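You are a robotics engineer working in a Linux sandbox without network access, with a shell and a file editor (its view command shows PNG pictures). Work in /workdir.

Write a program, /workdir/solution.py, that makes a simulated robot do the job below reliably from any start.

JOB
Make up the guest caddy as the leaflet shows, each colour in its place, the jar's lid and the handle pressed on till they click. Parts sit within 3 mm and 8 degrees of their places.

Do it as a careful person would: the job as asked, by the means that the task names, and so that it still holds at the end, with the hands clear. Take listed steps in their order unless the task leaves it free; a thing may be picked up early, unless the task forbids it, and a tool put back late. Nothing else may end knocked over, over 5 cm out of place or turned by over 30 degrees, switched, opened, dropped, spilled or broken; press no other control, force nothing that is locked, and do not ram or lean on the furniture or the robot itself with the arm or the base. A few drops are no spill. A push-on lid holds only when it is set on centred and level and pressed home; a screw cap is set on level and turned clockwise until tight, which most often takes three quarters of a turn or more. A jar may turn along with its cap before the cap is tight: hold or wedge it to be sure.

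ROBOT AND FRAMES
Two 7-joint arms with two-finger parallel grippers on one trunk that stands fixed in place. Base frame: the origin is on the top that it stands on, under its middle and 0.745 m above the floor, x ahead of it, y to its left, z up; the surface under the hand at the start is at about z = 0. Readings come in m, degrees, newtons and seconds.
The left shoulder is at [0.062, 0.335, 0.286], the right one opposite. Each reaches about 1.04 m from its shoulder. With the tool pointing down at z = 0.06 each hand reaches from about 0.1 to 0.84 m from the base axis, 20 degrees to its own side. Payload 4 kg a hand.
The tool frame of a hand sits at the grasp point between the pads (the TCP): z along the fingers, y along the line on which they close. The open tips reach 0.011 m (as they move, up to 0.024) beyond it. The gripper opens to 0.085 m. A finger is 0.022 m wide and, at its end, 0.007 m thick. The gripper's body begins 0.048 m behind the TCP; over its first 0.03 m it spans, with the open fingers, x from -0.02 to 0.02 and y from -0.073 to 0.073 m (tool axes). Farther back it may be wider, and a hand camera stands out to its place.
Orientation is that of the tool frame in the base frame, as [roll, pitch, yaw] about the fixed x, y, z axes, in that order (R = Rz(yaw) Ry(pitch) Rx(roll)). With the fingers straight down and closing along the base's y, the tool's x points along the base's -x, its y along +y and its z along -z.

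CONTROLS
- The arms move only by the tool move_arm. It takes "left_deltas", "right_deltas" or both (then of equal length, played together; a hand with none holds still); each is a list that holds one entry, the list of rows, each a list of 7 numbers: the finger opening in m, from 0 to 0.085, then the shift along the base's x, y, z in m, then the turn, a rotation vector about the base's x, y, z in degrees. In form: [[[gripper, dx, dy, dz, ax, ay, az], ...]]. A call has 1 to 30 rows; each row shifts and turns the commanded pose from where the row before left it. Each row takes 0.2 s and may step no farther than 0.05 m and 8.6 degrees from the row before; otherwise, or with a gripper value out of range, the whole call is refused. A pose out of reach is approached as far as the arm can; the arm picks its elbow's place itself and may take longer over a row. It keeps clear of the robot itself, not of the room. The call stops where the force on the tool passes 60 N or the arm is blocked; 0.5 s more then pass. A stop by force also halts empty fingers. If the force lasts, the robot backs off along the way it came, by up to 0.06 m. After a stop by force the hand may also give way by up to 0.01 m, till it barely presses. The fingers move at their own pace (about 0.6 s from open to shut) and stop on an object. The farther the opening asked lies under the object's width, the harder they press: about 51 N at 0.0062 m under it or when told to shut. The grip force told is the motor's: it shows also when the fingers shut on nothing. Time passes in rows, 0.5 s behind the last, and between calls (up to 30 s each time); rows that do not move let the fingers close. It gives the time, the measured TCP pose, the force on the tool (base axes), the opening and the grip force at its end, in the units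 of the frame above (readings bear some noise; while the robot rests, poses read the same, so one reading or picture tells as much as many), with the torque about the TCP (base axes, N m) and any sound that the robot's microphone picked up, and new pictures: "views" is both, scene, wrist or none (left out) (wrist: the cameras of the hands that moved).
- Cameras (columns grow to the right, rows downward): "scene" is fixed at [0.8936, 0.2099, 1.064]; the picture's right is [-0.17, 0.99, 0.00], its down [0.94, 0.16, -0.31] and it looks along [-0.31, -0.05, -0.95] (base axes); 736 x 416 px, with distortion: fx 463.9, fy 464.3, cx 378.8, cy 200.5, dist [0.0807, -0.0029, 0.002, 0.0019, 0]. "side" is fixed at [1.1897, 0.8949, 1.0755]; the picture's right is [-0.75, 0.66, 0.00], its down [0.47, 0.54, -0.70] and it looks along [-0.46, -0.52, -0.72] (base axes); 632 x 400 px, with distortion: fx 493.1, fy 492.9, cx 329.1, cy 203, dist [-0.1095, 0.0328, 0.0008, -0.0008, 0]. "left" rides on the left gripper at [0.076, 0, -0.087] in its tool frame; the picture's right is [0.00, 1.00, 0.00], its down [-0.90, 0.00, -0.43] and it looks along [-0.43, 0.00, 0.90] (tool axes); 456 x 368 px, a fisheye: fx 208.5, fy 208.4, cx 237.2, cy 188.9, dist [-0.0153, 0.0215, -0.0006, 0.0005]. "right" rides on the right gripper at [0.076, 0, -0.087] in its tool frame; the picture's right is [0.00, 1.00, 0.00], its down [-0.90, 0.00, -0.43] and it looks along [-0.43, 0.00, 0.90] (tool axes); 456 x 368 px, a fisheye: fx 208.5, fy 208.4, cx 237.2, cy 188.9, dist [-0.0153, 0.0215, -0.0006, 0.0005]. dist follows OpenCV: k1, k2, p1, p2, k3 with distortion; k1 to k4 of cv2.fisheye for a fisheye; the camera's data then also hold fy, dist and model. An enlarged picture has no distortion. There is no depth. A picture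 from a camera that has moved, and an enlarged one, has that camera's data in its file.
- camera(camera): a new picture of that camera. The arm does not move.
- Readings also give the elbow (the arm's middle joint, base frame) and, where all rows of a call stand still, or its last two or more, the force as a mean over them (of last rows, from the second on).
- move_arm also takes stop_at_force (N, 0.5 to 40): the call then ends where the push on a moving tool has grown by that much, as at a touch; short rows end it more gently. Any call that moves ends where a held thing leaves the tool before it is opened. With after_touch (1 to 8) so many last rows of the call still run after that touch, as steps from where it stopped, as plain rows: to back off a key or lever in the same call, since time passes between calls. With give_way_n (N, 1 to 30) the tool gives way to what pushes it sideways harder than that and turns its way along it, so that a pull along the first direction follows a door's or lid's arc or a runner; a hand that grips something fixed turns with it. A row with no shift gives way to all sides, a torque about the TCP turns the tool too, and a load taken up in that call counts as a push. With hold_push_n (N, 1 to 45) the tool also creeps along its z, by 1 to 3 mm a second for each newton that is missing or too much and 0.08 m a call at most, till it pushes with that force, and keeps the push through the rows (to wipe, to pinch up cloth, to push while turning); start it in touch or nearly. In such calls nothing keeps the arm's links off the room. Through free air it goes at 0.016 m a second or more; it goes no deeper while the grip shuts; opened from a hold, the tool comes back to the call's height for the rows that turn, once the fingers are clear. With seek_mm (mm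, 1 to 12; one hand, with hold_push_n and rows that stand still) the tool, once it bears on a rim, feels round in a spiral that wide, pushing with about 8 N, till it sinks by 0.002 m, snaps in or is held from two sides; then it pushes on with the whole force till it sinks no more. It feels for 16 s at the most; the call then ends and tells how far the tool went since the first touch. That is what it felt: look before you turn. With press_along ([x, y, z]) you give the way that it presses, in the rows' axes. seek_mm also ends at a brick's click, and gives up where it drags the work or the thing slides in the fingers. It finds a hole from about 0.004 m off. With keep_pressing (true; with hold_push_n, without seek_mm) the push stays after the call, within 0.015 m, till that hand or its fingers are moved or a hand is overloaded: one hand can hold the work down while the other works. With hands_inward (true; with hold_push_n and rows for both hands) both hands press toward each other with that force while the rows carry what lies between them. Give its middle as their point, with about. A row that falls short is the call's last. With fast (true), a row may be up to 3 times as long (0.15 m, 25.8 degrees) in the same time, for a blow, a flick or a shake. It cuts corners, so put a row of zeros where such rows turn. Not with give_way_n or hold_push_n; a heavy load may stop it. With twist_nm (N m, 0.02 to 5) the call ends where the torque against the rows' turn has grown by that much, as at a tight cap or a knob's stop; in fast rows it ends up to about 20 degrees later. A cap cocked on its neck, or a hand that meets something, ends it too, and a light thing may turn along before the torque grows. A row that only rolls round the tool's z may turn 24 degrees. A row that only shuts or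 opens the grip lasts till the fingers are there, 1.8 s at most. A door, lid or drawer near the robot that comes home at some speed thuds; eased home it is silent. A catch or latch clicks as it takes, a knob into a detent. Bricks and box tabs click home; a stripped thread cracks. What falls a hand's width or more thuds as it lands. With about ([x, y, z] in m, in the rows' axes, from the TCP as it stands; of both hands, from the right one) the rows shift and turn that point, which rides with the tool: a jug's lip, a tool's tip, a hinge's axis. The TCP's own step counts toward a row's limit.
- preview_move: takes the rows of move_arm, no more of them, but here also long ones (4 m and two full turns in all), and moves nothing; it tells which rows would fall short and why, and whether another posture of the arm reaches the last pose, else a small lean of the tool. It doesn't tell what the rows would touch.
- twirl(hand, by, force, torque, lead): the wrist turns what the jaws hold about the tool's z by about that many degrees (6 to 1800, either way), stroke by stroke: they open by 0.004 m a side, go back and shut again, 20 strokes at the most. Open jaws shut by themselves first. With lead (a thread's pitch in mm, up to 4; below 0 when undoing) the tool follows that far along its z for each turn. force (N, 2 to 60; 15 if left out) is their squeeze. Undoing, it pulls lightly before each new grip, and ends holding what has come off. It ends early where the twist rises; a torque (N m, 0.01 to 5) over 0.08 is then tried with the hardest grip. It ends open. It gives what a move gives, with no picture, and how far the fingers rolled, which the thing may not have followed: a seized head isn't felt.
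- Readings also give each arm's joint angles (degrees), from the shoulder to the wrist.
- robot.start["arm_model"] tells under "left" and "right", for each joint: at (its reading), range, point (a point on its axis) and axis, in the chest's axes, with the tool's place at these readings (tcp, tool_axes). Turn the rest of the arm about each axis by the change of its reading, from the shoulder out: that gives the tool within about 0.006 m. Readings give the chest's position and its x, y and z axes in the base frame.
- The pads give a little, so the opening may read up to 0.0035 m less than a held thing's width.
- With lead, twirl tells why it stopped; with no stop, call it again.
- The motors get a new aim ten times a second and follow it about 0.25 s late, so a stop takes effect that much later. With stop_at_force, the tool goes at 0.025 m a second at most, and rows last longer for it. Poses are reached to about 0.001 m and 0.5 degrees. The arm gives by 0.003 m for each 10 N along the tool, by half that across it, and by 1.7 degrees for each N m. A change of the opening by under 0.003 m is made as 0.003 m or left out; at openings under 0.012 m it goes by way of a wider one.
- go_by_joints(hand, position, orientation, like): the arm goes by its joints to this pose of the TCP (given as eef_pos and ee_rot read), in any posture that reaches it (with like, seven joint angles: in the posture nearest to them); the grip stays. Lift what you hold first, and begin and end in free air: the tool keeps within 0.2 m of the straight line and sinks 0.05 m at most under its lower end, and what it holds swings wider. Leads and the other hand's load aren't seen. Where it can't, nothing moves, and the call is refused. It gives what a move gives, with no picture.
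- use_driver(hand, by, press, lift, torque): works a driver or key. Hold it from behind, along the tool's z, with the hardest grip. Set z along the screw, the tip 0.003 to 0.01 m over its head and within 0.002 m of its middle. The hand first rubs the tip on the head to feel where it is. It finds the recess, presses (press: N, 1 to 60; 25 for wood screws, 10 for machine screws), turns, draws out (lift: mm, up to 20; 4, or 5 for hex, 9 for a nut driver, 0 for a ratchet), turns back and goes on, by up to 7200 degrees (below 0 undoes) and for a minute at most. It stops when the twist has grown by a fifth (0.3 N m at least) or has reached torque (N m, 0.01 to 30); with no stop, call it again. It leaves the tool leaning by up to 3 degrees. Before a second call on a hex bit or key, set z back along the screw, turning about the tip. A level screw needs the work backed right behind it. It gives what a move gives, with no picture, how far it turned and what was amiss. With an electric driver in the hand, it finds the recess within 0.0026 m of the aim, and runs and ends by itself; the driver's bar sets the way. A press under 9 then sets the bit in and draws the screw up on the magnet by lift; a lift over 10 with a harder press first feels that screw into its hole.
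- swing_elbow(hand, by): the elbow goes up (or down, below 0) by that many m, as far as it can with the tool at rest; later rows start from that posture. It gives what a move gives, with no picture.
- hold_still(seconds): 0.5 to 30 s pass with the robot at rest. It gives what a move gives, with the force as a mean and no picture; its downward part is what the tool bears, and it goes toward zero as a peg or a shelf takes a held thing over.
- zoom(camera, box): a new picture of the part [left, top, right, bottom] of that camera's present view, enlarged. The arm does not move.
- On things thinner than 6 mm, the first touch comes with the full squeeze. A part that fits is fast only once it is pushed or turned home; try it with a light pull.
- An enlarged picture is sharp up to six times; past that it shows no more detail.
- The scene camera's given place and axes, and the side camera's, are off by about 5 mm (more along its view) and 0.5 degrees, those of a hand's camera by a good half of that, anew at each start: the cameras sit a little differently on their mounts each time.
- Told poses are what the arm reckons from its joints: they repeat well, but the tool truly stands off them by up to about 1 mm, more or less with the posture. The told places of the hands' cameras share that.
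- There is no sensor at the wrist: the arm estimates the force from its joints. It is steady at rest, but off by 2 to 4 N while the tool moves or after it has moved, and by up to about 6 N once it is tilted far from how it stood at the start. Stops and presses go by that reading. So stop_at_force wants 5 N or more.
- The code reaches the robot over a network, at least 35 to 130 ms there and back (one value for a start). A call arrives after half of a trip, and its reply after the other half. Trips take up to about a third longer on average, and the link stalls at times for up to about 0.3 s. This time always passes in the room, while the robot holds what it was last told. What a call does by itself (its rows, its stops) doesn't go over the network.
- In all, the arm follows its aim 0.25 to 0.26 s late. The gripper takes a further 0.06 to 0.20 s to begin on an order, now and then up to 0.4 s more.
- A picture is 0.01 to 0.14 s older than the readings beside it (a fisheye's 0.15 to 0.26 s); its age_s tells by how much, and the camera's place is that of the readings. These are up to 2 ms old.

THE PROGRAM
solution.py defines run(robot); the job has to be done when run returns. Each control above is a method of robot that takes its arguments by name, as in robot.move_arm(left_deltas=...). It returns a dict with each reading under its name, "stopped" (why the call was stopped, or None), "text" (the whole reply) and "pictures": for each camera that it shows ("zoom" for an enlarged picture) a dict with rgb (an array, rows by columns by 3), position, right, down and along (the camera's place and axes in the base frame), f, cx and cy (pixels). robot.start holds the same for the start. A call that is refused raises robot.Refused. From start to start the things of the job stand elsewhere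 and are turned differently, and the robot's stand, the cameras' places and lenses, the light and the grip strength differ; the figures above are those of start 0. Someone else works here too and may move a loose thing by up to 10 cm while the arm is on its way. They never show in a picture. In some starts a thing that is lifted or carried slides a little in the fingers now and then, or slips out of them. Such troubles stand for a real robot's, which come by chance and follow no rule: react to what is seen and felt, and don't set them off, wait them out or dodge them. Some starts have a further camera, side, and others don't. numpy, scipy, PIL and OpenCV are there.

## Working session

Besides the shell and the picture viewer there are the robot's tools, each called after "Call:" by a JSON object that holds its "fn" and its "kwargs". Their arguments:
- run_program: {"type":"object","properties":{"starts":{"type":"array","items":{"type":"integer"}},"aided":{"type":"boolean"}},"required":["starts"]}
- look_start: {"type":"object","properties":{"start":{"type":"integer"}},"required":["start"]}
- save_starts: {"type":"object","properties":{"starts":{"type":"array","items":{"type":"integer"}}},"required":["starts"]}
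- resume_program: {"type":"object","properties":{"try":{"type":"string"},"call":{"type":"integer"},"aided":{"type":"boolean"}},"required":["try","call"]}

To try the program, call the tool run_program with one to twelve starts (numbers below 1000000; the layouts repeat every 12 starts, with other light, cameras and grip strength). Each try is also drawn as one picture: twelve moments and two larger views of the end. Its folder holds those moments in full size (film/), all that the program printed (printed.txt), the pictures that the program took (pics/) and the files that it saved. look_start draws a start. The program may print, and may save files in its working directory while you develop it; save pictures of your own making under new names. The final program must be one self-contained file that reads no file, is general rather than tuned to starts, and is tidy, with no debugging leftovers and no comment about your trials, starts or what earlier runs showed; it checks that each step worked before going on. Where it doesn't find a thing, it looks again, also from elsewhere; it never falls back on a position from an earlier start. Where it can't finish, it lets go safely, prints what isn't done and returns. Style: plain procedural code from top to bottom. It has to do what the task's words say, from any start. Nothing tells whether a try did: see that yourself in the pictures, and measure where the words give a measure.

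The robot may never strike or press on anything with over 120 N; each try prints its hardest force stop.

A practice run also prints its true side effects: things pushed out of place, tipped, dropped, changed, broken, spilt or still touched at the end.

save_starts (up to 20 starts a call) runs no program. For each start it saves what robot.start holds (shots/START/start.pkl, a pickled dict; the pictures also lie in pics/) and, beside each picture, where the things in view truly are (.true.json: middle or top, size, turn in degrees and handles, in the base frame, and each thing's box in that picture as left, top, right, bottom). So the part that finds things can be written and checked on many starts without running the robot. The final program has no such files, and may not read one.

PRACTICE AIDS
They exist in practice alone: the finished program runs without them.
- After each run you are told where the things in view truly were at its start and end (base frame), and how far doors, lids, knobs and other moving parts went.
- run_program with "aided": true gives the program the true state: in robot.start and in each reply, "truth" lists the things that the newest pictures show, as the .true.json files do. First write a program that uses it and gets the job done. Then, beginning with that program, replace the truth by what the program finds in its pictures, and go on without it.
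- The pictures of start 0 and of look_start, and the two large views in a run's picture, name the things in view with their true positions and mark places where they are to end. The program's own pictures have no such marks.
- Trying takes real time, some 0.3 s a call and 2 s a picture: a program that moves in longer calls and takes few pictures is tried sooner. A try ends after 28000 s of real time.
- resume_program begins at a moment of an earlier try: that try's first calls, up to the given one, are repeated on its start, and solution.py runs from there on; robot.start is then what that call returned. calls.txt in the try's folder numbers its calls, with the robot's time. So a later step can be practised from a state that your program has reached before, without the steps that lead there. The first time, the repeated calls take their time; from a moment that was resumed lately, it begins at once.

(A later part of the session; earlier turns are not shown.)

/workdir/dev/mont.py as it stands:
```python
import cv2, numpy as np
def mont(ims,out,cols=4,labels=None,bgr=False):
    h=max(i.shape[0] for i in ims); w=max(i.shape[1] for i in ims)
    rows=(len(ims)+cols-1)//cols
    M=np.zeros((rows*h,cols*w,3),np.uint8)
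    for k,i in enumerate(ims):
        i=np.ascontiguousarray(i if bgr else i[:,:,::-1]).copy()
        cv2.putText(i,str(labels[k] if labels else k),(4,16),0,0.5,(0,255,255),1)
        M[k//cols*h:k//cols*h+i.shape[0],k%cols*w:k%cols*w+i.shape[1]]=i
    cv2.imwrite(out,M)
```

```bash
cd /workdir; cat src/40_plan.py
```

```text
# ---------------------------------------------------------------- choosing a grasp

# Headings of the jaws in a part's frame: closing along its x, along its y, or any way.
ALONG_X, ALONG_Y, ANY_WAY = (90, 270), (0, 180), range(0, 360, 15)

# Ways to take a part from its top, the better first: the headings of the jaws, the width between
# them, and where the finger tips' middle lies: y and z (mm).
GRIPS = {
    "long divider": [(ALONG_X, 6, y, 13) for y in (0, -15, 15, -52, 52)],
    "short divider": [(ALONG_X, 6, s * y, z) for y, z in ((19, 13), (28, 13), (45, 20)) for s in (-1, 1)],
    "bottle block": [(*across, 0, z) for z in (22, 32, 35.5) for across in ((ALONG_X, 58), (ALONG_Y, 82))],
    "brush block": [(across, 58, 0, z) for z in (22, 32, 35.5) for across in (ALONG_X, ALONG_Y)],
    "dish": [(*across, 0, z) for z in (22, 32, 35.5) for across in ((ALONG_Y, 82), (ALONG_X, 58))],
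    "bottle": [(ANY_WAY, 27, 0, 37), (ANY_WAY, 27, 0, 47), (ANY_WAY, 22, 0, 68)],
    "brush": [(ALONG_Y, 9.2, 0, 106)],
    "jar": [(ANY_WAY, 56, 0, z) for z in (32, 45.5)],
    "lid": [(ANY_WAY, 55, 0, 2.5)],
    "soap": [(*across, 0, z) for across in ((ALONG_X, 40), (ALONG_Y, 62)) for z in (7.5, 9.5)],
    "carton": [(ALONG_X, 55, 0, 50), (ALONG_X, 55, 0, 57), (ALONG_Y, 40, 0, 55)],
    "handle": [(ALONG_X, 18, 0, z) for z in (109, 115)],
}

# Heights over a part's underside at which the finger tips are clear of what stands round its place (mm).
# A part that is held lower is let go there, well inside its place, and slides the last bit.
WALLS = {"bottle block": [35.5], "brush block": [35.5], "dish": [35.5], "jar": [35.5, 45.5], "bottle": [46]}


def first_plan(plans):
    return next(filter(None, plans), None)


def symmetries(kind):
    return [frame(yaw=yaw) for yaw in range(0, 360, 15 if kind in ROUND else 360 if kind == "brush" else 180)]


def grasps(part, lean):
    """The tool's poses in the part's frame, leaning by that much to either side, each with its width and rank.

    The tool leans about the jaws' line, but about the bar on the handle.
    """
    for rank, (headings, width, y, z) in enumerate(GRIPS[part.kind]):
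        z = max(z, (z if part.kind == "bottle" and width < 27 else 2.3) + 11 * np.sin(lean * DEG))
        pivot, axis = (BAR, 0) if part.kind == "handle" else (z, 1)
        for heading, side in product(headings, {lean, -lean}):
            tool = frame(0, y * MM, pivot * MM, heading) @ turned(1, 180) @ turned(axis, side)
            yield backed(tool, tip_of(width * MM) - (pivot - z) * MM), width * MM, rank


def side_grasps(part):
    """Like grasps, but from the side, for a slim part that lies: across a shaft or on a divider's edges."""
    if part.kind == "brush":
        upward = np.degrees(np.arctan2(part.pose[2, 1], part.pose[2, 0]))
        spots = [(frame(0, 0, z * MM, upward + spin), rank + abs(spin) / 30) for rank, z in enumerate((45, 25, 62))
                 for spin in (0, -15, 15, -30, 30)]
        width, rolls, depths, leans = 0.01, (0, 180), (0.009, 0.0037), (0, -25, 25)
    elif part.kind == "handle":
        spots = [(frame(0, y * MM, 0.125, yaw), abs(y) / 80) for y in (-75, 75, -100, 100) for yaw in (0, 180)]
        width, rolls, depths, leans = 0.008, (90, 270), (0.009, 0.005), (0,)
    else:
        end, middle = bounds(SHAPES[part.kind])[1][1], middle_of(part)
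        spots = [(frame(yaw=yaw) @ frame(0, s * share * end, 0.017), rank) for rank, share in enumerate((0.8, 0.67, 0.55))
                 for s in (-1, 1) for yaw in (0, 180)]
        slope = np.clip(90 - tilt_of(part.pose), -22, 22)
        depths = 0.009, np.clip(middle[2] - ground_under(middle) - 1.3 * MM, MM, 0.008)
        width, rolls, leans = 0.034, (90, 270), (0, slope, -slope) if abs(slope) > 6 else (0,)
    for (spot_, rank), roll, depth, lean in product(spots, rolls, depths, leans):
        tips = spot_ @ turned(1, lean - 90) @ frame(yaw=roll)
        yield backed(tips, tip_of(width) - depth), width, rank / 2 + abs(lean) / 25 + (depth < 0.009) / 2


def upper_faces(part):
    """Frames in a compact part's middle with z upward out of one of its faces and y along a span that fits the jaws.

    Each comes with the part's half sizes along its axes.
    """
    middle, half = bounds(SHAPES[part.kind])
    round_ = part.kind in ROUND
    upward = np.degrees(np.arctan2(part.pose[2, 1], part.pose[2, 0]))
    spins = (0,) if not round_ else (upward,) if 45 < tilt_of(part.pose) < 135 else (0, 30, 60)
    for spin, turn in product(spins, Rotation.create_group("O")):
        face, sizes = frame(*middle, spin) @ twist(np.r_[0, 0, 0, turn.as_rotvec()]), np.abs(turn.inv().apply(half))
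        if (part.pose @ face)[2, 2] > 0.65 and sizes[1] < 0.0415 and not (round_ and abs(face[2, 1]) > 0.5):
            yield face, sizes


def face_grasps(face, sizes, lean):
    """Like grasps, but from that face, and no deeper than the pads are long."""
    width, (sin, cos) = np.ceil(2 * sizes[1] / MM - 0.05) * MM, np.abs(turned(2, lean)[1, :2])
    depth = min(sizes[0] * sin + sizes[2] * cos, sizes[2] / cos + 0.015)
    return [(backed(face @ turned(1, 180 + lean), tip_of(width) - min(beyond, 0.036 - depth)), width, rank / 2)
            for rank, beyond in enumerate((0.008, 0.002, -0.005))]


def skin(shape):
    """Points all over the surface of a model's solid pieces."""
    found = []
    for piece in filter(extent, shape):
        middle, half = extent(piece)
        points = np.random.default_rng(0).uniform(-1, 1, (1200, 3))
        size = np.abs(points).max(1)
        if piece[0] in ("rod", "drum"):
            size = np.maximum(size, np.linalg.norm(np.delete(points, piece[4], 1), axis=1))
        found.append(middle + half * points / size[:, None])
    return np.vstack(found)


def rough_grasps(part, lean):
    """Like grasps, but any by which the jaws would meet the part from opposite sides, however it lies."""
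    points = carry(part.pose, skin(SHAPES[part.kind]))
    anchors = [carry(part.pose, middle + share * half * (half == half.max()))
               for middle, half in filter(None, map(extent, SHAPES[part.kind])) for share in (0, -0.7, 0.7)]
    for anchor, yaw, axis, side in product(anchors, range(0, 180, 15), (0, 1) if lean else (0,), {lean, -lean}):
        tips = frame(*anchor, yaw) @ turned(1, 180) @ turned(axis, side)
        x, y, z = carry(inverse(tips), points).T
        for depth in (0.009, 0.003, -0.006, -0.015):
            between = (np.abs(x) < 0.011) & (np.abs(y) < 0.06) & (z < depth)
            if between.sum() < 10:
                break
            low, high = y[between].min(), y[between].max()
            first, second = (np.c_[x, z][between & (np.abs(y - end) < MM)].mean(0) for end in (low, high))
            skew = np.linalg.norm(first - second) / (high - low)
            bite = min(min(0.011 - abs(aside), depth - ahead) for aside, ahead in (first, second))
            tool = tips @ frame(0, (low + high) / 2, depth - tip_of(min(high - low, OPEN)))
            if high - low < 0.075 and skew < 0.7 and bite > 1.5 * MM and clearance(tool, high - low, high - low + 6 * MM, points) > MM:
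                rank = 8 * skew + 0.012 / bite + lean / 30 + (high - low + np.linalg.norm(anchor - middle_of(part))) / 0.04
                yield from ((inverse(part.pose) @ tool @ frame(yaw=roll), high - low, rank) for roll in (0, 180))


def clearance(tool, width, opening, points):
    """The least gap between the points and the room that the hand sweeps on its way to that pose.

    A gap ahead of the hand counts fourfold, as the way in is watched by force.
    """
    tool = tool @ frame(z=tip_of(width) - tip_of(opening))
    local = tool[:3, :3].T @ (points - tool[:3, 3]).T
    x, y, z = local[:, (np.abs(local[0]) < 0.11) & (np.abs(local[1]) < 0.09) & (local[2] < tip_of(opening) + 3 * MM)]
    least = 0.01
    for _, middle, half in gripper_shape(opening):
        aside = np.maximum(np.abs(x - middle[0]) - half[0], np.abs(y - middle[1]) - half[1])
        least = np.maximum(aside, 4 * (z - middle[2] - half[2])).min(initial=least)
        low = carry(tool, middle)[2] - np.abs(tool[2, :3]) @ half
        if low < 0.03:
            least = min(least, 4 * (low - ground_under(carry(tool, middle))))
    return least


def ease(hand, tool, width, opening, points):
    """How well the hand can work at a pose: above 0 if it can, and higher with room and reach to spare."""
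    wound = abs(wrist_turn(hand, tool) + 180)
    if tool[2, 2] > -0.6 or wound > 160 or not (reaches(hand, tool) and reaches(hand, raised(tool, 0.06))):
        return -1.0
    gap = min(clearance(tool, width, opening, points) / MM, (leaflet_gap(hand, tool) - 0.055) / MM / 4)
    if gap < 0.3:
        return -1.0
    return 3 + min(gap, 5) - max(0, stretch(hand, tool) - 0.6) * 10 - max(0, wound - 110) / 60 - wound / 1000


def release_opening(width):
    return float(np.clip(width + 5 * MM, 0.013, OPEN))


def failures(part, hand, tool):
    """How often that hand has failed with the part at about that pose."""
    return sum(hand == other and np.linalg.norm((tool - pose)[:3, 3]) < 0.008 and abs(tool[:3, 1] @ pose[:3, 1]) > 0.94
               and tool[:3, 2] @ pose[:3, 2] > 0.98 for other, pose in part.failed)


def ways_to_take(part, pose, choices, hands):
    """Those of the grasps with which one of the hands can take the part at that pose, but for those that failed twice."""
    points, ways = obstacles(part), []
    for hand, (grasp, width, rank) in product(hands, choices):
        failed = failures(part, hand, pose @ grasp)
        for opening in sorted({min(OPEN, width + 13 * MM), min(OPEN, width + 6 * MM)}, reverse=True):
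            taking = ease(hand, pose @ grasp, width, opening, points)
            if taking > 0 and failed < 2:
                ways.append(SimpleNamespace(part=part, pose=pose, hand=hand, grasp=grasp, width=width, opening=opening,
                                            rank=rank + 1.5 * failed, taking=taking + 150 * (opening - width)))
    return ways


def best_plan(ways, goals, purpose):
    """The best pair of a way to take a part and a goal to put it at, or None."""
    points, best, known = ways and obstacles(ways[0].part, True), None, {}
    for way in ways:
        tips = carry(way.grasp, (0, 0, tip_of(way.width)))[2]
        for goal, wall in product(goals, WALLS.get(way.part.kind, [0]) if purpose == "place" else [0]):
            slide = max(0, wall * MM - tips)
            tool = raised(goal @ way.grasp, slide)
            key = (way.hand, way.width, *np.rint(tool[:3].ravel() * 5000).astype(int))
            if key not in known:
                known[key] = ease(way.hand, tool, way.width, release_opening(way.width), points)
                known[key] /= 1 + failures(way.part, way.hand, tool)
            merit = min(way.taking, known[key] + 2) + 0.3 * (way.taking + known[key]) - way.rank - 30 * slide
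            merit += (way.hand == state.working) / 2 - np.linalg.norm(turn_between(way.pose, goal)) / 150
            if known[key] > 0 and (not best or merit > best.merit):
                best = SimpleNamespace(**vars(way), goal=goal, slide=slide, merit=merit, purpose=purpose)
    return best


def goal_of(part):
    """Where a part is to be, given where the thing that takes it is."""
    if not part.host:
        return state.tray @ part.place
    return (part.host.pose if part.host.done else goal_of(part.host)) @ part.place


def direct_plan(part, pose, hands=HANDS):
    """A way to bring the part straight to its place. The handle is taken aslant, or its bar hides its legs from the camera."""
    goals = [goal_of(part) @ turn for turn in symmetries(part.kind)]
    leans = (15, 30, 45, 0) if part.kind == "handle" else (0,)
    return first_plan(best_plan(ways_to_take(part, pose, list(grasps(part, lean)), hands), goals, "place") for lean in leans)


def free_spots(part, attitude=np.eye(4)):
    """Poses for the part on the mat with room round them, the best first and well apart."""
    handle = state.parts[-1]
    kept_free = [] if handle.stand is None else [top_points(SHAPES["handle"], handle.stand)]
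    near, rest = cKDTree(np.vstack([obstacles(part, True), *kept_free])[:, :2]), lying(part.kind, attitude)
    x, y = np.meshgrid(np.arange(-0.11, 0.13, 0.02), np.arange(-0.38, 0.39, 0.02))
    footprint = top_points(SHAPES[part.kind], rest, 7 * MM)
    spots = []
    for yaw in (0,) if part.kind in ROUND and tilt_of(attitude) < 45 else (0, 90, 45, 135):
        points = np.c_[x.ravel(), y.ravel(), 0 * x.ravel()][:, None] + carry(frame(yaw=yaw), footprint)
        on_mat = (np.abs(points[..., :2] - (0.005, 0)) < (0.143, 0.404)).all(2)
        in_tray = (np.abs(points[..., :2]) < (0.08, 0.14)).all(2)
        room = near.query(carry(state.tray, points)[..., :2])[0].min(1) * (on_mat & ~in_tray).all(1)
        spots += [(min(r, 0.04) - 0.03 * np.hypot(a, b) - 0.2 * max(0, a - 0.06), a, b, yaw) for r, a, b in zip(room, x.flat, y.flat) if r > 0.01]
    chosen = []
    for _, a, b, yaw in sorted(spots, reverse=True):
        if all(np.hypot(a - other[0], b - other[1]) > 0.035 or yaw != other[3] for other in chosen):
            chosen.append((a, b, 0, yaw))
    return [state.tray @ frame(*spot_) @ rest for spot_ in chosen]


def rests(part):
    """Poses in which the part can be left standing: in its own stand, or free on the mat if it stands by itself."""
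    stand = [] if part.stand is None else [part.stand]
    return stand if part.kind in ("brush", "handle") else stand + free_spots(part)


def rest_plan(ways, rest):
    kind = "bottle" if ways[0].part.kind == "brush" else ways[0].part.kind
    return best_plan(ways, [rest @ turn for turn in symmetries(kind)], "rest")


def ferry_plan(part, hands=HANDS, shunned=(), berth=0.0):
    """A way to stand the part upright where a hand can take it from to its place, giving the shunned points that berth."""
    for lean in (0, 15, 30, 45)[part.kind == "handle":]:
        ways = sorted(ways_to_take(part, part.pose, list(grasps(part, lean)), hands), key=lambda way: way.rank - way.taking)
        places = [rest for rest in (rests(part) if ways else [])
                  if (np.linalg.norm((rest - part.pose)[:3, 3]) > 0.01 or tilt_of(part.pose) > 10)
                  and all(np.linalg.norm(rest[:2, 3] - point[:2]) > berth for point in shunned)
                  and any(stretch(way.hand, raised(rest, 0.1) @ turned(1, 180)) < 0.85 for way in ways)]
        for rest in places[:60]:
            plan = rest_plan(ways[:40], rest)
            if plan and plan.merit > 5 and direct_plan(part, plan.goal):
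                return plan
    return None


def offering_way(hand, part, grasp, inward):
    """The poses by which a hand turns from pointing down till it holds the part upright out to the other, or None.

    It ends pointing that many degrees inward from straight ahead.
    """
    side = np.sign(SHOULDER[hand][1])
    tool = frame(yaw=-side * inward - np.degrees(np.arctan2(grasp[1, 2], grasp[0, 2]))) @ grasp
    tool[:3, 3] = 0.42, -0.12 * side, max(0.29, 0.37 - sum(bounds(SHAPES[part.kind]))[2] + grasp[2, 3])
    tool[0, 3] += max(0, tool[0, 3] - 0.1 - box_round(SHAPES[part.kind], tool @ inverse(grasp), 0)[:, 0].min())
    down = Rotation.align_vectors([-UP], [tool[:3, 2]])[0].as_rotvec(degrees=True)
    poses = [stepped(tool, share * np.r_[0, 0.15 * side, 0, down]) for share in np.linspace(1, 0, 10)]
    return poses if all(reaches(hand, pose) and leaflet_gap(hand, pose) > 0.075 for pose in poses) else None


def taking_over_plan(part):
    """How the working hand can take the part from the other one. A divider is set down, to be taken afresh."""
    taker = [state.working]
    return "divider" in part.kind and ferry_plan(part, taker) or direct_plan(part, part.pose, taker)


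def supposing(parts, working, planner, **changes):
    """What the planner would come up with after those changes to the parts, with that hand at work."""
    before, worked = [vars(part).copy() for part in parts], state.working
    for part in parts:
        vars(part).update(changes)
    state.working = working
    plan = planner()
    for part, values in zip(parts, before):
        vars(part).update(values)
    state.working = worked
    return plan


def side_ways(part):
    """The ways to take a slim part that lies, the better first."""
    ways = ways_to_take(part, part.pose, list(side_grasps(part)), HANDS)
    return sorted(ways, key=lambda way: way.rank - way.taking + 3 * (way.hand == placing_hand(part)))


def offer_plan(part):
    """A way to take a slim part that lies, so that the other hand can then take it from its top."""
    for way, inward in product(side_ways(part)[:8], (90, 110, 70)):
        poses, in_hand = offering_way(way.hand, part, way.grasp, inward), inverse(way.grasp)
        if poses and supposing([part], other_hand(way.hand), lambda: taking_over_plan(part), hand=way.hand, width=way.width,
                               in_hand=in_hand, pose=poses[-1] @ in_hand):
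            return SimpleNamespace(**vars(way), merit=way.taking, purpose="offer", inward=inward)
    return None


def either_way(part, rest):
    """A resting pose, and the same turned end for end."""
    middle = frame(*carry(rest, bounds(SHAPES[part.kind])[0]))
    return [middle @ frame(yaw=yaw) @ inverse(middle) @ rest for yaw in (0, 180)]


def turning_moves(part):
    """The ways to take a tipped compact part by an upper face, each with the attitude in which to leave it.

    A part need only be rolled well past its balance and drops the rest of the way, so a pose comes
    with each: that in which it is let go, in the frame in which it will rest. The better moves come first.
    """
    moves = []
    for (face, sizes), lean in product(upper_faces(part), (0, 25, -25, 45, -45)):
        ways = ways_to_take(part, part.pose, face_grasps(face, sizes, lean), HANDS)
        for roll in (0, 52, -52, 70, -70, 90, -90):
            side = np.sign(roll)
            if ways and abs(lean + roll) < 53 and not 0 < abs(roll) < np.degrees(np.arctan2(sizes[0], sizes[2])) + 14:
                attitude, edge = turned(1, 90 * side) @ inverse(face), face @ frame(side * sizes[0], 0, -sizes[2])
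                upright = abs(attitude[2, 2]) if "block" in part.kind else attitude[2, 2]
                merit = max(way.taking - way.rank for way in ways) - (abs(lean) + abs(lean + roll)) / 40 + 20 * upright
                moves.append((merit, ways, upright > 0.9, attitude, edge @ turned(1, roll - 90 * side) @ inverse(edge)))
    return [move[1:] for move in sorted(moves, key=lambda move: -move[0])]


def turning_plan(part):
    """A way to roll a tipped compact part upright, or to move it so that it can then be stood upright.

    Failing that, any such move to a pose that it has not had yet.
    """
    fallback = None
    for ways, upright, attitude, release in turning_moves(part)[:24]:
        places = [rest for spot_ in free_spots(part, attitude)[:16] for rest in either_way(part, spot_)]
        places = [rest for rest in places if all(np.abs(rest - pose).max() > 0.03 for pose in part.visited)]
        for group in [places] if upright else [[rest] for rest in places]:
            plan = best_plan(ways, [rest @ release for rest in group], "rest")
            if plan and plan.merit > 5:
                fallback = fallback or plan
                if upright or supposing([part], plan.hand, lambda: ferry_plan(part), pose=group[0]):
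                    return plan
    return fallback


def placing_hand(part):
    return min(HANDS, key=lambda hand: np.linalg.norm(goal_of(part)[:3, 3] - SHOULDER[hand]))


def flat_attitude(part):
    """The attitude nearest to its present one in which a tipped part lies still."""
    up, half = part.pose[2, :3], bounds(SHAPES[part.kind])[1]
    if part.kind == "brush" or part.kind in ROUND and abs(up[2]) < 0.7 * (part.kind != "lid"):
        up = up * (1, 1, 0)
    else:
        up = up * (np.arange(3) == np.abs(up / (half ** 2 if part.kind in STANDS else 1)).argmax())
    along = np.eye(3)[np.argmax(half * (up == 0))]
    return twist(np.r_[0, 0, 0, Rotation.align_vectors([UP, (0, 1, 0)], [up, along], [np.inf, 1])[0].as_rotvec()])


def laying_plan(part, ways, purpose="rest"):
    """A way to lay the part on free mat: a slim one where the hand that is not to place it can take it up for the other."""
    giver, fallback = other_hand(placing_hand(part)), None
    for way in sorted(ways, key=lambda way: way.rank - way.taking)[:3]:
        for attitude in (flat_attitude(part), turned(1, 180) @ inverse(way.grasp)):
            spots = sorted(free_spots(part, attitude), key=lambda spot_: stretch(giver, frame(*spot_[:2, 3]) @ turned(1, 180)) > 0.66)
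            for plan in filter(None, (best_plan([way], either_way(part, spot_), purpose) for spot_ in spots[:12])):
                if part.kind not in STANDS or supposing([part], giver, lambda: offer_plan(part), pose=plan.goal):
                    return plan
                fallback = fallback or plan
    return fallback


def overhung(part):
    """Whether the handle would be in the way of lifting the part."""
    handle = state.parts[-1]
    if handle is part or handle.pose is None:
        return False
    own, over = top_points(SHAPES[part.kind], part.pose), top_points(SHAPES["handle"], handle.pose)
    return cKDTree(own[:, :2]).query(over[over[:, 2] > own[:, 2].max() + 0.01, :2])[0].min(initial=1) < 0.004


def own_plan(part):
    """The next move with the part itself toward its place, the simplest first."""
    if overhung(part):
        return None
    plan = direct_plan(part, part.pose) or ferry_plan(part)
    if part.kind in STANDS:
        return plan or offer_plan(part) or laying_plan(part, side_ways(part))
    return plan or (turning_plan(part) if tilt_of(part.pose) > 10 else None)


def salvage_plan(part):
    """A way to get a part that lies awkwardly onto free mat, by any grasp. A carton would not bear that."""
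    if overhung(part) or part.kind == "carton":
        return None
    choices = [choice for lean in (0, 20, 40) for choice in rough_grasps(part, lean)]
    return laying_plan(part, ways_to_take(part, part.pose, choices, HANDS), "salvage")


def nudging_plan(part):
    """A way to push a slim part that lies in a narrow place along its length, with shut fingers, to where it can be taken."""
    half = bounds(SHAPES[part.kind])[1]
    _, across, along = (part.pose[:3, :3] * half).T[np.argsort(half)]
    if part.kind not in STANDS or part.kind == "handle" or tilt_of(part.pose) < 45 or abs(along[2]) > 0.2 * half.max():
        return None
    points = obstacles(part)
    for length, axis in product((0.05, 0.08), (along, -along)):
        lane = frame(*middle_of(part) + axis, np.degrees(np.arctan2(axis[1], axis[0])))
        x, y, z = carry(inverse(lane), points).T
        goal, push = frame(*length * lane[:3, 0]) @ part.pose, (length + 0.006) * lane[:3, 0]
        if np.any((x > 0) & (x < length) & (np.abs(y) < max(np.median(half) - 7 * MM, 7 * MM)) & (z > -3 * MM)):
            continue
        backs = middle_of(part) - axis - 0.017 * lane[:3, 0] + np.outer((0, 0.6, -0.6), across)
        for back, hand, yaw in product(backs, HANDS, range(0, 360, 90)):
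            tool = pointing_down(*back[:2], max(back[2] - 5 * MM, ground_under(back) + MM) + tip_of(0), yaw_of(lane) + yaw)
            if all(ease(hand, frame(*share * push) @ tool, 0, 0, points) > 0 for share in np.linspace(0, 1, 5)):
                if supposing([part], hand, lambda: own_plan(part), pose=goal):
                    return SimpleNamespace(part=part, hand=hand, tool=tool, push=push, goal=goal, purpose="nudge")
                break
    return None


def clearing_plan(part, planner):
    """A way to stand elsewhere one of the neighbours that keep the planner from a plan for the part.

    The handle stands nowhere but on its stands or loosely in its sockets.
    """
    def works_without(absent):
        return supposing(absent, state.working, lambda: planner(part), pose=None)

    points = middle_of(part), goal_of(part)[:3, 3]
    loose = [other for other in state.parts if other is not part and other.pose is not None and not other.done]
    gaps = [cKDTree(top_points(SHAPES[other.kind], other.pose)[:, :2]).query(np.array(points)[:, :2])[0].min() for other in loose]
    blocking = [loose[k] for k in np.argsort(gaps)[4::-1] if gaps[k] < 0.2]
    if not blocking or not works_without(blocking):
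        return None
    for other in blocking.copy():
        rest = [kept for kept in blocking if kept is not other]
        blocking = rest if rest and works_without(rest) else blocking
    return first_plan(ferry_plan(other) or direct_plan(other, other.pose) if other.kind == "handle" else
                      ferry_plan(other, HANDS, points, berth) for berth in (0.13, 0.085) for other in blocking)


def next_plan(part):
    return (own_plan(part) or clearing_plan(part, own_plan) or salvage_plan(part) or clearing_plan(part, salvage_plan)
            or nudging_plan(part) or clearing_plan(part, nudging_plan))
```

```bash
cd /workdir; sed -n '/^def judge/,/^def search/p' src/25_find.py; grep -n "^def " src/25_find.py src/20_vision.py src/10_shapes.py; grep -n -A14 "^def divider" src/10_shapes.py; sed -n '/\[1270\]/,$p' runs/052_start1083/log.txt | cut -c1-170 | head -70
```

```text
def judge(part, pose, views, doubt):
    """Fits a part to the views from a rough pose. Returns a mark from 0 to 1 and the pose."""
    shape, cover, doubt = SHAPES[part.kind], models_near(pose, part), np.array(doubt, float)
    if part.kind in ROUND and tilt_of(pose) < 20:
        doubt[5] = 0
    pose, support = fit(shape, pose, views, doubt, cover=cover)
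    if part.kind == "brush block":
        crosswise = fit(shape, pose @ frame(yaw=90), views, (2, 2, 2, 1, 1, 2), cover=cover)
        pose, support = crosswise if crosswise[1] > support else (pose, support)
    flipped = pose @ frame(z=0.044) @ turned(1, 180)
    if "block" in part.kind and pose[2, 2] < -0.3:
        pose = flipped
    if part.kind == "dish":
        pose = max((pose, flipped), key=lambda side: recess_match(side, views, cover))
    if part.kind == "brush":
        spin = max(range(0, 360, 20), key=lambda spin: bristle_match(part, pose @ frame(yaw=spin), views))
        if 30 < spin < 330:
            spun = fit(shape, pose @ frame(yaw=spin), views, (3, 3, 3, 1, 1, 25), pose @ frame(z=0.07), cover)
            pose, support = spun if spun[1] > support - 0.06 else (pose, support)
    if not part.hand and behind_leaflet(carry(pose, extent(paint_of(part)[0])[0])):
        return 0.0, pose
    sunk = min(map(ground_under, box_round(shape, pose, 0))) - lowest(shape, pose)
    if sunk > 0.6 * MM or -2.5 * MM < sunk < -0.4 * MM and tilt_of(pose) > 80:
        pose, held_up = fit(shape, raised(pose, sunk), views, np.minimum(doubt, (3, 3, 0, 0, 0, 2)), cover=cover)
        support = max(held_up, support - 0.05 * abs(sunk) / MM)
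    return support * min(1, colour_match(part, pose, views, cover) / 0.19), pose


def best_of(findings):
    return max(findings, key=lambda finding: finding[0], default=(0.0, None))


def examine(part, pose, camera, *doubts):
    """Measures a part in an enlarged picture, with the wider doubts if need be. Returns a mark and the pose."""
    view, best = look_at(camera, box_round(SHAPES[part.kind], pose, 0.014)), (0.0, pose)
    for doubt in doubts:
        if best[0] < SURE:
            found = judge(part, pose, [view], doubt)
            best = found if found[0] > best[0] + 0.08 else best
    return best


def search(part, views, low, high, attitudes=None):
src/25_find.py:5:def spot_tray(view):
src/25_find.py:55:def tints(soft):
src/25_find.py:60:def note_mat_colour(view):
src/25_find.py:67:def paint_match(soft, mat, colour):
src/25_find.py:83:def likeness(view, points, colour):
src/25_find.py:92:def paint_of(part, pose=None):
src/25_find.py:99:def colour_match(part, pose, views, cover=()):
src/25_find.py:108:def ground_under(point):
src/25_find.py:115:def table_frame():
src/25_find.py:120:def behind_leaflet(points):
src/25_find.py:126:def lowest(shape, pose):
src/25_find.py:138:def lying(kind, attitude):
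src/25_find.py:144:def seen_from_above(colour, views, grid, heights, top):
src/25_find.py:165:def spot(part, views, low, high, attitude, count):
src/25_find.py:214:def models_near(pose, without):
src/25_find.py:218:def bristle_match(part, pose, views):
src/25_find.py:232:def print_match(part, pose, views):
src/25_find.py:244:def recess_match(pose, views, cover):
src/25_find.py:251:def with_legs_found(pose, views, cover, rolls):
src/25_find.py:264:def rightness(part, pose, views):
src/25_find.py:274:def judge(part, pose, views, doubt):
src/25_find.py:302:def best_of(findings):
src/25_find.py:306:def examine(part, pose, camera, *doubts):
src/25_find.py:316:def search(part, views, low, high, attitudes=None):
src/25_find.py:334:def inside(shape, pose, points):
src/25_find.py:344:def clues(view, colour):
src/25_find.py:357:def outlines(shape, sides, count):
src/25_find.py:368:def mould(part, views, point):
src/25_find.py:434:def far_views(low, high):
src/20_vision.py:4:def told_pose(picture):
src/20_vision.py:11:def arm_models(hand):
src/20_vision.py:19:def make_view(camera, picture):
src/20_vision.py:29:def project(lens, pose, points):
src/20_vision.py:48:def pixels_at(view, image, points):
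src/20_vision.py:54:def in_sight(view, points, cover=()):
src/20_vision.py:69:def showing(shape, pose, view, cover):
src/20_vision.py:75:def ask(control, **arguments):
src/20_vision.py:82:def look(camera):
src/20_vision.py:87:def look_at(camera, points):
src/20_vision.py:102:def box_round(shape, pose, margin):
src/20_vision.py:112:def edge_profiles(shape, pose, views, reach, cover):
src/20_vision.py:142:def fit(shape, pose, views, doubt, axes=None, cover=()):
src/10_shapes.py:40:def frame(x=0.0, y=0.0, z=0.0, yaw=0.0):
src/10_shapes.py:47:def twist(six):
src/10_shapes.py:55:def turned(axis, degrees):
src/10_shapes.py:59:def inverse(pose):
src/10_shapes.py:63:def carry(pose, points):
src/10_shapes.py:67:def raised(pose, height):
src/10_shapes.py:71:def backed(pose, distance):
src/10_shapes.py:75:def yaw_of(pose):
src/10_shapes.py:80:def tilt_of(pose):
src/10_shapes.py:84:def turn_between(start, end):
src/10_shapes.py:88:def pointing_down(x, y, z, yaw):
src/10_shapes.py:94:def block(middle, half, edges=True):
src/10_shapes.py:98:def rod(middle, radius, half, axis=2, ends=False):
src/10_shapes.py:102:def line(start, end):
src/10_shapes.py:106:def ring(middle, radius):
src/10_shapes.py:110:def rectangle(a, b, z):
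src/10_shapes.py:115:def tray_shape():
src/10_shapes.py:128:def divider_shape(half_length, notches, low, high):
src/10_shapes.py:136:def holder_shape(half_length, hole_y, hole_radius):
src/10_shapes.py:142:def soap_shape(radius=6.5):
src/10_shapes.py:152:def handle_shape():
src/10_shapes.py:198:def tip_of(opening):
src/10_shapes.py:204:def gripper_shape(opening):
src/10_shapes.py:216:def extent(piece):
src/10_shapes.py:228:def bounds(shape):
src/10_shapes.py:234:def middle_of(part):
src/10_shapes.py:238:def outline(shape, eye, step):
src/10_shapes.py:279:def hidden_by(shape, pose, eye, points, swell=-0.3 * MM):
128:def divider_shape(half_length, notches, low, high):
129-    shape = [block((0, 0, 17), (3, half_length, 16.8))]
130-    for y in [notch + side for notch in notches for side in (-3.5, 3.5)]:
131-        shape += [line((x, y, low), (x, y, high)) for x in (-3, 3)]
132-        shape += [line((-3, y, z), (3, y, z)) for z in (low, high)]
133-    return shape
134-
135-
136-def holder_shape(half_length, hole_y, hole_radius):
137-    holes = [ring((0, s * hole_y, 21.95 + end * (22.05 - depth)), hole_radius + 1.2 - depth)
138-             for s, end, depth in product((-1, 1), (-1, 1), (0, 1.2))]
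139-    return [block((0, 0, 21.9), (28.75, half_length, 21.8))] + holes
140-
141-
142-def soap_shape(radius=6.5):
```

```bash
cd /workdir; sed -n '218,273p' src/25_find.py; sed -n '112,194p' src/20_vision.py; sed -n '160,197p' src/10_shapes.py; grep -n -B12 -A60 "over red toothbrush False" runs/052_start1083/log.txt | cut -c1-160 | grep -v "move_arm\|zoom" | head -70
```

```text
def bristle_match(part, pose, views):
    """How well the views show the coloured head and the white bristles where that pose has them."""
    head, bristles = SHAPES["brush"][1:3]
    spread, match = np.random.default_rng(0).uniform(-0.8, 0.8, (80, 3)), 0.0
    for view in views:
        for piece, other, own in ((head, bristles, 1), (bristles, head, -1)):
            points = carry(pose, piece[1] + spread * piece[2])
            points = points[in_sight(view, points, [([other], pose)])]
            if len(points) > 5:
                match += own * likeness(view, points[None], part.colour).mean()
                match -= own * likeness(view, points[None], "white").mean()
    return match


def print_match(part, pose, views):
    """How much more print the upper halves of a carton's narrow faces show than the lower halves."""
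    y, z = np.meshgrid(np.linspace(-0.014, 0.014, 30), np.linspace(0.004, 0.027, 40))
    cover, match = [(SHAPES[part.kind], pose), *models_near(pose, part)], 0.0
    for view, x in product(views, (-0.0275, 0.0275)):
        halves = [carry(pose, np.stack([np.full_like(y, x), y, 0.035 + s * z], -1)) for s in (1, -1)]
        seen = np.all([in_sight(view, half.reshape(-1, 3), cover).reshape(y.shape)[1:] for half in halves], 0)
        upper, lower = (np.abs(np.diff(pixels_at(view, view.soft, half), axis=0)).sum(2) for half in halves)
        match += np.mean((upper - lower) * seen)
    return match


def recess_match(pose, views, cover):
    """Above 0 if the views show the dish's recess where that pose has it, below 0 if they show a plain face there."""
    eyes = carry(frame(z=-0.044) @ inverse(pose), [view.pose[:3, 3] for view in views])
    facing = [view for view, eye in zip(views, eyes) if eye[2] > 0.2 * np.linalg.norm(eye) and showing(RECESS, pose, view, cover) > 20]
    return fit(RECESS, pose, facing, (1, 1, 1, 0, 0, 0), cover=cover)[1] - 0.3 if facing else 0.0


def with_legs_found(pose, views, cover, rolls):
    """The handle's pose, rolled about its bar if the views show its legs much better so. They count for little in a fit."""
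    def rolled(roll):
        return pose @ frame(z=BAR * MM) @ turned(1, roll) @ frame(z=-BAR * MM)

    def shown(roll):
        profiles = edge_profiles(LEGS, rolled(roll), views, 1.4 * MM, [(ROUND_BAR, pose), *cover])
        edges = profiles[2].max(1) if profiles else np.zeros(0)
        return (edges / (edges + 10) - 0.35).sum() - 5 * (roll != 0) - abs(roll) / 15

    return rolled(max(rolls, key=shown))


def rightness(part, pose, views):
    """A bonus for what the outline can hardly tell: that the part is the right way up, or the handle's rods are not wood."""
    if part.kind == "handle":
        rods = carry(pose, [(0, side * y * MM, BAR * MM) for side in (-1, 1) for y in range(55, 120, 2)])
        return -0.5 * np.mean([likeness(view, rods[None], part.colour) * in_sight(view, rods) for view in views])
    if part.kind == "carton":
        return 0.02 * pose[2, 2] + np.clip(0.03 * print_match(part, pose, views), -0.06, 0.06)
    return 0.02 * pose[2, 2]


def edge_profiles(shape, pose, views, reach, cover):
    """Edge strength across the model's visible edges, up to reach to either side of each point.

    Returns the points, the directions of search, the profiles and each point's size of a pixel.
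    """
    found = []
    spacing = max(1.5 * MM, bounds(shape)[1].max() / 30)
    for view in views:
        eye = view.pose[:3, 3]
        points, along = outline(shape, carry(inverse(pose), eye), spacing)
        points, along = carry(pose, points), along @ pose[:3, :3].T
        rays = points - eye
        across = np.cross(rays, along)
        lean = np.linalg.norm(across, axis=1) / np.linalg.norm(rays, axis=1)
        keep = (lean > 0.15) & in_sight(view, points, [(shape, pose), *cover])
        if not keep.any():
            continue
        points, along, across, lean = points[keep], along[keep], across[keep], lean[keep]
        across /= np.linalg.norm(across, axis=1)[:, None]
        shift = project(view.lens, view.pose, points + 1e-4 * across) - project(view.lens, view.pose, points)
        pixel = 1e-4 / np.linalg.norm(shift, axis=1)
        stride = np.maximum(pixel, reach / (STEPS // 2))[:, None, None] * 0.7
        grid = points[:, None] + np.linspace(-reach, reach, STEPS)[:, None] * across[:, None]
        slide = np.minimum(2.5 * pixel / lean, 1.5 * MM)[:, None, None] * along[:, None]
        change = sum(s * pixels_at(view, view.soft, grid + s * stride * across[:, None] + k * slide)
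                     for s in (-1, 1) for k in (-1, 0, 1))
        found.append((points, across, np.linalg.norm(change, axis=2) / 3, pixel))
    return [np.concatenate(column) for column in zip(*found)]


def fit(shape, pose, views, doubt, axes=None, cover=()):
    """Fits a model's pose to the edges in the views.

    doubt is how far the pose may be off: three shifts (mm) and three turns (degrees), in the
    axes and about the origin of the frame axes (by default level, at the model's middle).
    Returns the pose and the share of the visible outline that lies on an edge.
    """
    doubt = np.array(doubt) * np.repeat([MM, DEG], 3) + 1e-7
    middle, half = bounds(shape)
    axes = frame(*carry(pose, middle)) if axes is None else axes
    start, moved = inverse(axes) @ pose, np.zeros(6)
    draws = np.random.default_rng(0).uniform(-1, 1, (1500, 6))
    draws *= np.linspace(0, 1, len(draws))[:, None] ** 0.2
    spread = max(doubt[:3].max(), doubt[3:].max() * half.max())
    scales = [0.5 ** k for k in range(7) if spread * 0.5 ** k > 0.7 * MM]
    support = 0.0
    for scale in scales + [0, 0, 0]:
        reach = max(1.5 * spread * scale, 1.6 * MM)
        profiles = edge_profiles(shape, pose, views, reach, cover)
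        if not profiles or len(profiles[0]) < 12:
            return pose, 0.0
        points, across, strength, pixel = profiles
        across = across @ axes[:3, :3]
        effect = np.c_[across, np.cross(carry(inverse(axes), points) - moved[:3], across)]
        level = strength / (strength + 10)
        rows = np.arange(len(points))
        if scale:
            some = rows[::1 + len(rows) // 500]
            level = cv2.GaussianBlur(level, (0, 1), 1.5)
            step = np.zeros(6)
            for share in (1, 0.5, 0.25):
                tries = step + draws * doubt * scale * share
                index = np.rint((tries @ effect[some].T / reach + 1) * (STEPS // 2)).astype(int)
                score = level[some, np.clip(index, 0, STEPS - 1)].mean(1)
                step = tries[np.argmax(score - 0.01 * (((moved + tries) / doubt) ** 2).sum(1))]
        else:
            offsets = np.linspace(-reach, reach, STEPS)
            peaks = (strength >= np.roll(strength, 1, 1)) & (strength > np.roll(strength, -1, 1))
            peaks[:, [0, -1]] = False
            slack = np.maximum(pixel, 0.25 * MM)
            best = (peaks * level * np.exp(-0.5 * (offsets / (slack[:, None] + 0.4 * MM)) ** 2)).argmax(1)
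            real = peaks[rows, best] & (strength[rows, best] > 4)
            weight, step = real * level[rows, best] / slack ** 2, np.zeros(6)
            for _ in range(4):
                miss = offsets[best] - effect @ step
                trust = weight / (1 + (miss / slack) ** 2) / 10
                normal = effect.T @ (effect * trust[:, None]) + np.diag(4 / doubt ** 2)
                step = np.linalg.solve(normal, effect.T @ (trust * offsets[best]) - 4 * moved / doubt ** 2)
            support = np.mean(real & (np.abs(miss) < slack + 0.15 * MM))
        turn = Rotation.from_rotvec(step[3:]) * Rotation.from_rotvec(moved[3:])
        moved = np.r_[moved[:3] + step[:3], turn.as_rotvec()]
        pose = axes @ twist(moved) @ start
    return pose, support
SHAPES = {
    "tray": tray_shape(),
    "long divider": divider_shape(124.4, (-33, 33), 17, 33.8),
    "short divider": divider_shape(67.4, (0,), 0.1, 17),
    "bottle block": holder_shape(40.85, 20.65, 14.1),
    "brush block": holder_shape(28.5, 15, 5.5),
    "dish": [block((0, 0, 22), (28.5, 40.6, 21.7))],
    "bottle": [rod((0, 0, 31.7), 13.6, 31.1, 2, True), rod((0, 0, 75.4), 10.9, 7.9, 2, True),
               rod((0, 0, 65), 10, 3)],
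    "brush": [rod((0, 0, 48), 4.9, 48), block((0, 0, 114.7), (2.3, 4.7, 13)),
              block((6.5, 0, 116.6), (4.15, 4.15, 10.1))],
    "jar": [rod((0, 0, 25.6), 27.75, 25.4, 2, True), rod((0, 0, 54.7), 24.55, 3.8),
            ring((0, 0, 58.5), 24.55), ring((0, 0, 58.5), 22.5)],
    "lid": [rod((0, 0, 6.6), 27.45, 6.5, 2, True), ring((0, 0, 14.9), 26), ring((0, 0, 0.1), 24.8)],
    "soap": soap_shape(),
    "carton": [block((0, 0, 35), (27.35, 19.85, 34.8))],
    "handle": handle_shape(),
}

LEGS = SHAPES["handle"][1::3]
ROUND_BAR = [rod((0, 0, BAR), 10.5, 51, 1), rod((0, 0, BAR), 5.5, 135, 1)]
RECESS = [block((0, 0, 22), (28.5, 40.6, 21.7), False)] + rectangle(23, 34.2, 43.6)

# What holds a part where it first stands, and stays there.
STANDS = {
    "tray": [block((a * 70, b * 126, 6), (12, 14, 6)) for a in (-1, 1) for b in (-1, 1)],
    "long divider": [block((0, s * 92, 6), (9.5, 7, 6)) for s in (-1, 1)],
    "short divider": [block((0, s * 47, 6), (9.5, 7, 6)) for s in (-1, 1)],
    "brush": [rod((0, 0, 15), 11, 15)],
    "handle": [rod((0, s * 137.5, 13), 10, 13) for s in (-1, 1)],
}


# Points on the slope behind the mat that the leaflet stays behind, in the tray's frame.
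LEAFLET = cKDTree([(-0.157 - 0.11 * rise, y, 0.3 * rise - MAT_Z)
                   for rise in np.linspace(0, 1, 60) for y in np.linspace(-0.3, 0.3, 75)])


739-[1269] press [-1.7  0.7 22.2] [-1.12  0.3  -2.28 -0.1  -0.6   0.13] 1
740-[1269] felt proud -0.2745
741-[1271] PLACE handle True [0.27 0.26 2.  ] in tray [ 0.27  0.26 10.  ]
742-[1272]    at left 0.8941 [18.2, 25.5, 7.3, 89.2, -3.4, 65.6, 3.8]
743-[1275]    fit 193 look_over brush 0.64 [-0.13  1.87 -0.53 -1.23  0.74 -0.25]
744-[1275]    fit 194 look_over brush 0.3 [  0.89   0.82  -0.54  -0.07   0.12 -24.57]
745-[1275]    fit 195 look_over brush 0.8 [-2.62  3.89 -2.98 -0.24  2.96  0.51]
746-[1275]    fit 196 look_over brush 0.64 [-0.36  0.01 -0.34  0.06 -0.01 16.49]
747-[1275]    fit 197 look_over brush 0.76 [ 0.73  0.06  0.   -0.    0.   -0.07]
748-[1275] over teal toothbrush True
749-[1276]    fit 198 look_over brush 0.61 [ 0.52  0.85  0.52 -1.54 -0.77  0.84]
750-[1276]    fit 199 look_over brush 0.78 [-0.24  2.3  -1.03 -0.83 -0.74  7.37]
751:[1276] over red toothbrush False
752-[1277]    fit 200 look_over soap 0.82 [-1.54  2.27 -0.44  0.13 -0.32 -0.14]
753-[1277] over soap False
754-[1278]    fit 201 look_over carton 0.82 [-0.82  2.3   0.67 -0.9  -0.51 -0.09]
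755-[1278] over orange carton True
756-[1279]    fit 202 look_over carton 0.99 [-0.82  1.48  0.97 -0.77 -0.38 -0.3 ]
757-[1279] over white carton True
758-[1279] STEP red toothbrush t 2178.7 real 4205
759-[1279] plan red toothbrush place left 0.0092 0.0152 12.7258
760-[1280]    at left 0.2169 [20.0, 25.4, 11.8, 94.1, -6.8, 60.2, -13.5]
761-[1286]    fit 203 grip brush 0.95 [-0.42  1.41  0.1   0.71  0.21  1.55]
762-[1289] grip 9.9 29.9 7.0
763-[1291]    at left 0.1903 [20.7, 25.6, 11.5, 91.4, -5.7, 63.5, -7.9]
764-[1293]    fit 204 measure_in_hand brush 0.9 [ 0.22 -1.21  0.81 -0.36 -0.21 -0.04]
765-[1294]    fit 205 measure_hosts tray 0.94 [-0.19  0.28 -0.08 -0.02 -0.   -0.03]
766-[1295]    fit 206 measure_hosts brush block 0.89 [-2.15  4.01 -0.2  -0.01 -0.03 -0.71]
767-[1295]    fit 207 measure_hosts brush block 0.89 [-1.31 -0.12 -0.3  -0.   -0.03 -0.5 ]
768-[1301] put red toothbrush short 0.1291 slide 0.0 off [ 0.69  0.18  0.13  0.    0.25 -0.11] [0.5, -0.1, 2.8]
769-[1305]    fit 208 look_after brush 0.95 [-0.14 -0.11  0.28 -0.08 -0.35  0.07]
770-[1305] PLACE red toothbrush True [0.78 0.2  0.41] in tray [-33.9   15.08   6.11]
771-[1305] STEP soap t 2215.1 real 4273
772-[1306]    at left 0.2678 [26.7, 33.6, 7.1, 90.7, -4.6, 56.3, -10.0]
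773-[1308]    fit 209 off_centre soap 0.98 [-0.07  1.12  0.09 -0.02 -0.05 -0.12]
774-[1309]    fit 210 measure_hosts tray 0.85 [-0.06  0.24 -0.13 -0.    0.   -0.02]
775-[1310]    fit 211 measure_hosts dish 1.0 [-2.05  3.77  0.08 -0.01 -0.   -0.14]
776-[1310]    fit 212 measure_hosts dish 0.99 [ 1.64 -1.35  0.91 -0.    0.01  0.08]
777-[1310] PLACE soap True [-0.08  0.78 -0.29] in tray [ 35.09 -79.1   44.83]
778-[1312]    at left 1.0 [-4.1, 17.9, 51.3, 81.1, -14.0, 87.7, -75.1]
779-[1312] END real 4287
```

```bash
cd /workdir; cat dev/ld.py; cat dev/fits.py; grep -n "LOST" -A60 runs/052_start1077/log.txt | grep "fit \|find_again\|put \|plan \|LOST" | cut -c1-170 | head -50
```

```text
from sol import *
import sol,pickle,glob,sys,json,dbg,time
np.set_printoptions(precision=2,suppress=True,linewidth=200)
sol.note=lambda *a:None if "mould" in str(a[0]) else print(*a)
def load_state(run,k):
    f=glob.glob(f'/workdir/runs/{run}/state_{k:02d}_*.pkl')[0]
    vars(state).update(pickle.load(open(f,'rb'))); state.now=pickle.load(open(f'/workdir/runs/{run}/first.pkl','rb'))
    for a,b in zip(state.parts,list_parts()):
        for k,v in vars(b).items(): vars(a).setdefault(k,v)
        a.colour=b.colour
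    vars(state).setdefault('drag',np.eye(4))
    return {p.name:p for p in state.parts}
def load_view(run,name,camera,width=0.085):
    pic=json.load(open(f'/workdir/runs/{run}/pics/{name}.json')); pic['rgb']=cv2.imread(f'/workdir/runs/{run}/pics/{name}.png')[:,:,::-1].copy()
    v=make_view(camera,pic)
    v.hands=[(gripper_shape(width),v.told@inverse(state.seat[camera]),camera)] if camera in HANDS else []
    return v
def tp(P): return step_between(np.eye(4),inverse(state.tray)@P)/(MM,MM,MM,1,1,1)
def load_round(run,k,tag='round'):
    st,name,V,rest=pickle.load(open(f'/workdir/runs/{run}/{tag}_{k}.pkl','rb'))
    vars(state).update(st); state.now=pickle.load(open(f'/workdir/runs/{run}/first.pkl','rb')); views=[]; vars(state).setdefault('drag',np.eye(4))
    for a,b in zip(state.parts,list_parts()):
        for k,v in vars(b).items(): vars(a).setdefault(k,v)
        a.colour=b.colour
    for v in V:
        v=SimpleNamespace(**v); v.lens['rgb']=cv2.imdecode(v.lens['rgb'],1); v.soft=cv2.GaussianBlur(16*np.sqrt(np.asarray(v.lens['rgb'],np.float32)+8),(0,0),.8); views.append(v)
    return next(p for p in state.parts if p.name==name),views,rest
def pt(six): return state.tray@stepped(np.eye(4),np.array(six)*(MM,MM,MM,1,1,1))
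import sys,cv2,glob
from mont import mont
d=sorted(glob.glob('/workdir/runs/'+sys.argv[1]))[-1]; ids=[]
for a in sys.argv[2:]:
    ids+=list(range(int(a.split('-')[0]),int(a.split('-')[-1])+1))
ims=[cv2.imread(f'{d}/fits/{i:03d}.jpg') for i in ids]; ids=[i for i,m in zip(ids,ims) if m is not None]
ims=[m if m.shape[1]<=456 else cv2.resize(m,None,fx=456/m.shape[1],fy=456/m.shape[1],interpolation=cv2.INTER_AREA) for m in ims if m is not None]
mont(ims,'/workdir/dev/a.png',min(4,len(ims)),ids,bgr=True)
121:[199] LOST right short divider [ 48.47 200.6  100.27   0.06  -0.18  21.22]
134-[221] find_again right short divider 0.8663 [  52.09  236.32    9.56  -69.14  -16.88 -153.96]
136-[221] plan right short divider offer left 0.034 0.04 4.887
138-[228]    fit 21 grip short divider 0.97 [ 0.34 -0.77  0.22  0.11  0.01  0.07]
144-[241]    fit 22 look_round short divider 0.24 [-0.48  0.01 -0.01 -0.   -0.73 -0.11]
156-[259] find_again right short divider 0.9488 [  50.88  234.6    17.93 -125.3   -23.72  -95.72]
158-[259] plan right short divider salvage left 0.0129 0.0259 4.1263
163-[269]    fit 23 grip short divider 0.71 [-0.26 -0.25  1.6  -0.23  0.6   0.05]
164-[269]    fit 24 grip short divider 0.65 [-0.21 -0.76  0.    0.    0.    0.08]
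165-[269]    fit 25 grip short divider 0.94 [-0.11  0.01  2.24 -0.89  2.4   0.15]
166-[269]    fit 26 grip short divider 0.92 [-0.09 -0.36  0.    0.    0.    0.03]
167-[269] plan white carton rest left 0.055 0.068 14.8815
169-[277]    fit 27 grip carton 0.98 [-0.11 -0.79  0.07 -0.09  0.24  0.17]
175-[294]    fit 28 measure_in_hand carton 0.94 [-0.99  1.28  0.78  0.14  0.03  0.07]
176-[296] put white carton short 0.9133 slide 0.0 off [ 0.39  0.07  0.91  0.02  0.38 -0.24] [0.1, -0.2, -0.1]
177-[300]    fit 29 look_after carton 0.97 [-0.48  0.19 -0.44 -0.16 -0.25  0.07]
178-[300] plan jar's lid rest left 0.055 0.061 12.5132
180-[308]    fit 30 grip lid 0.91 [ 2.65  0.99  0.8  -0.04  0.12 -0.  ]
```

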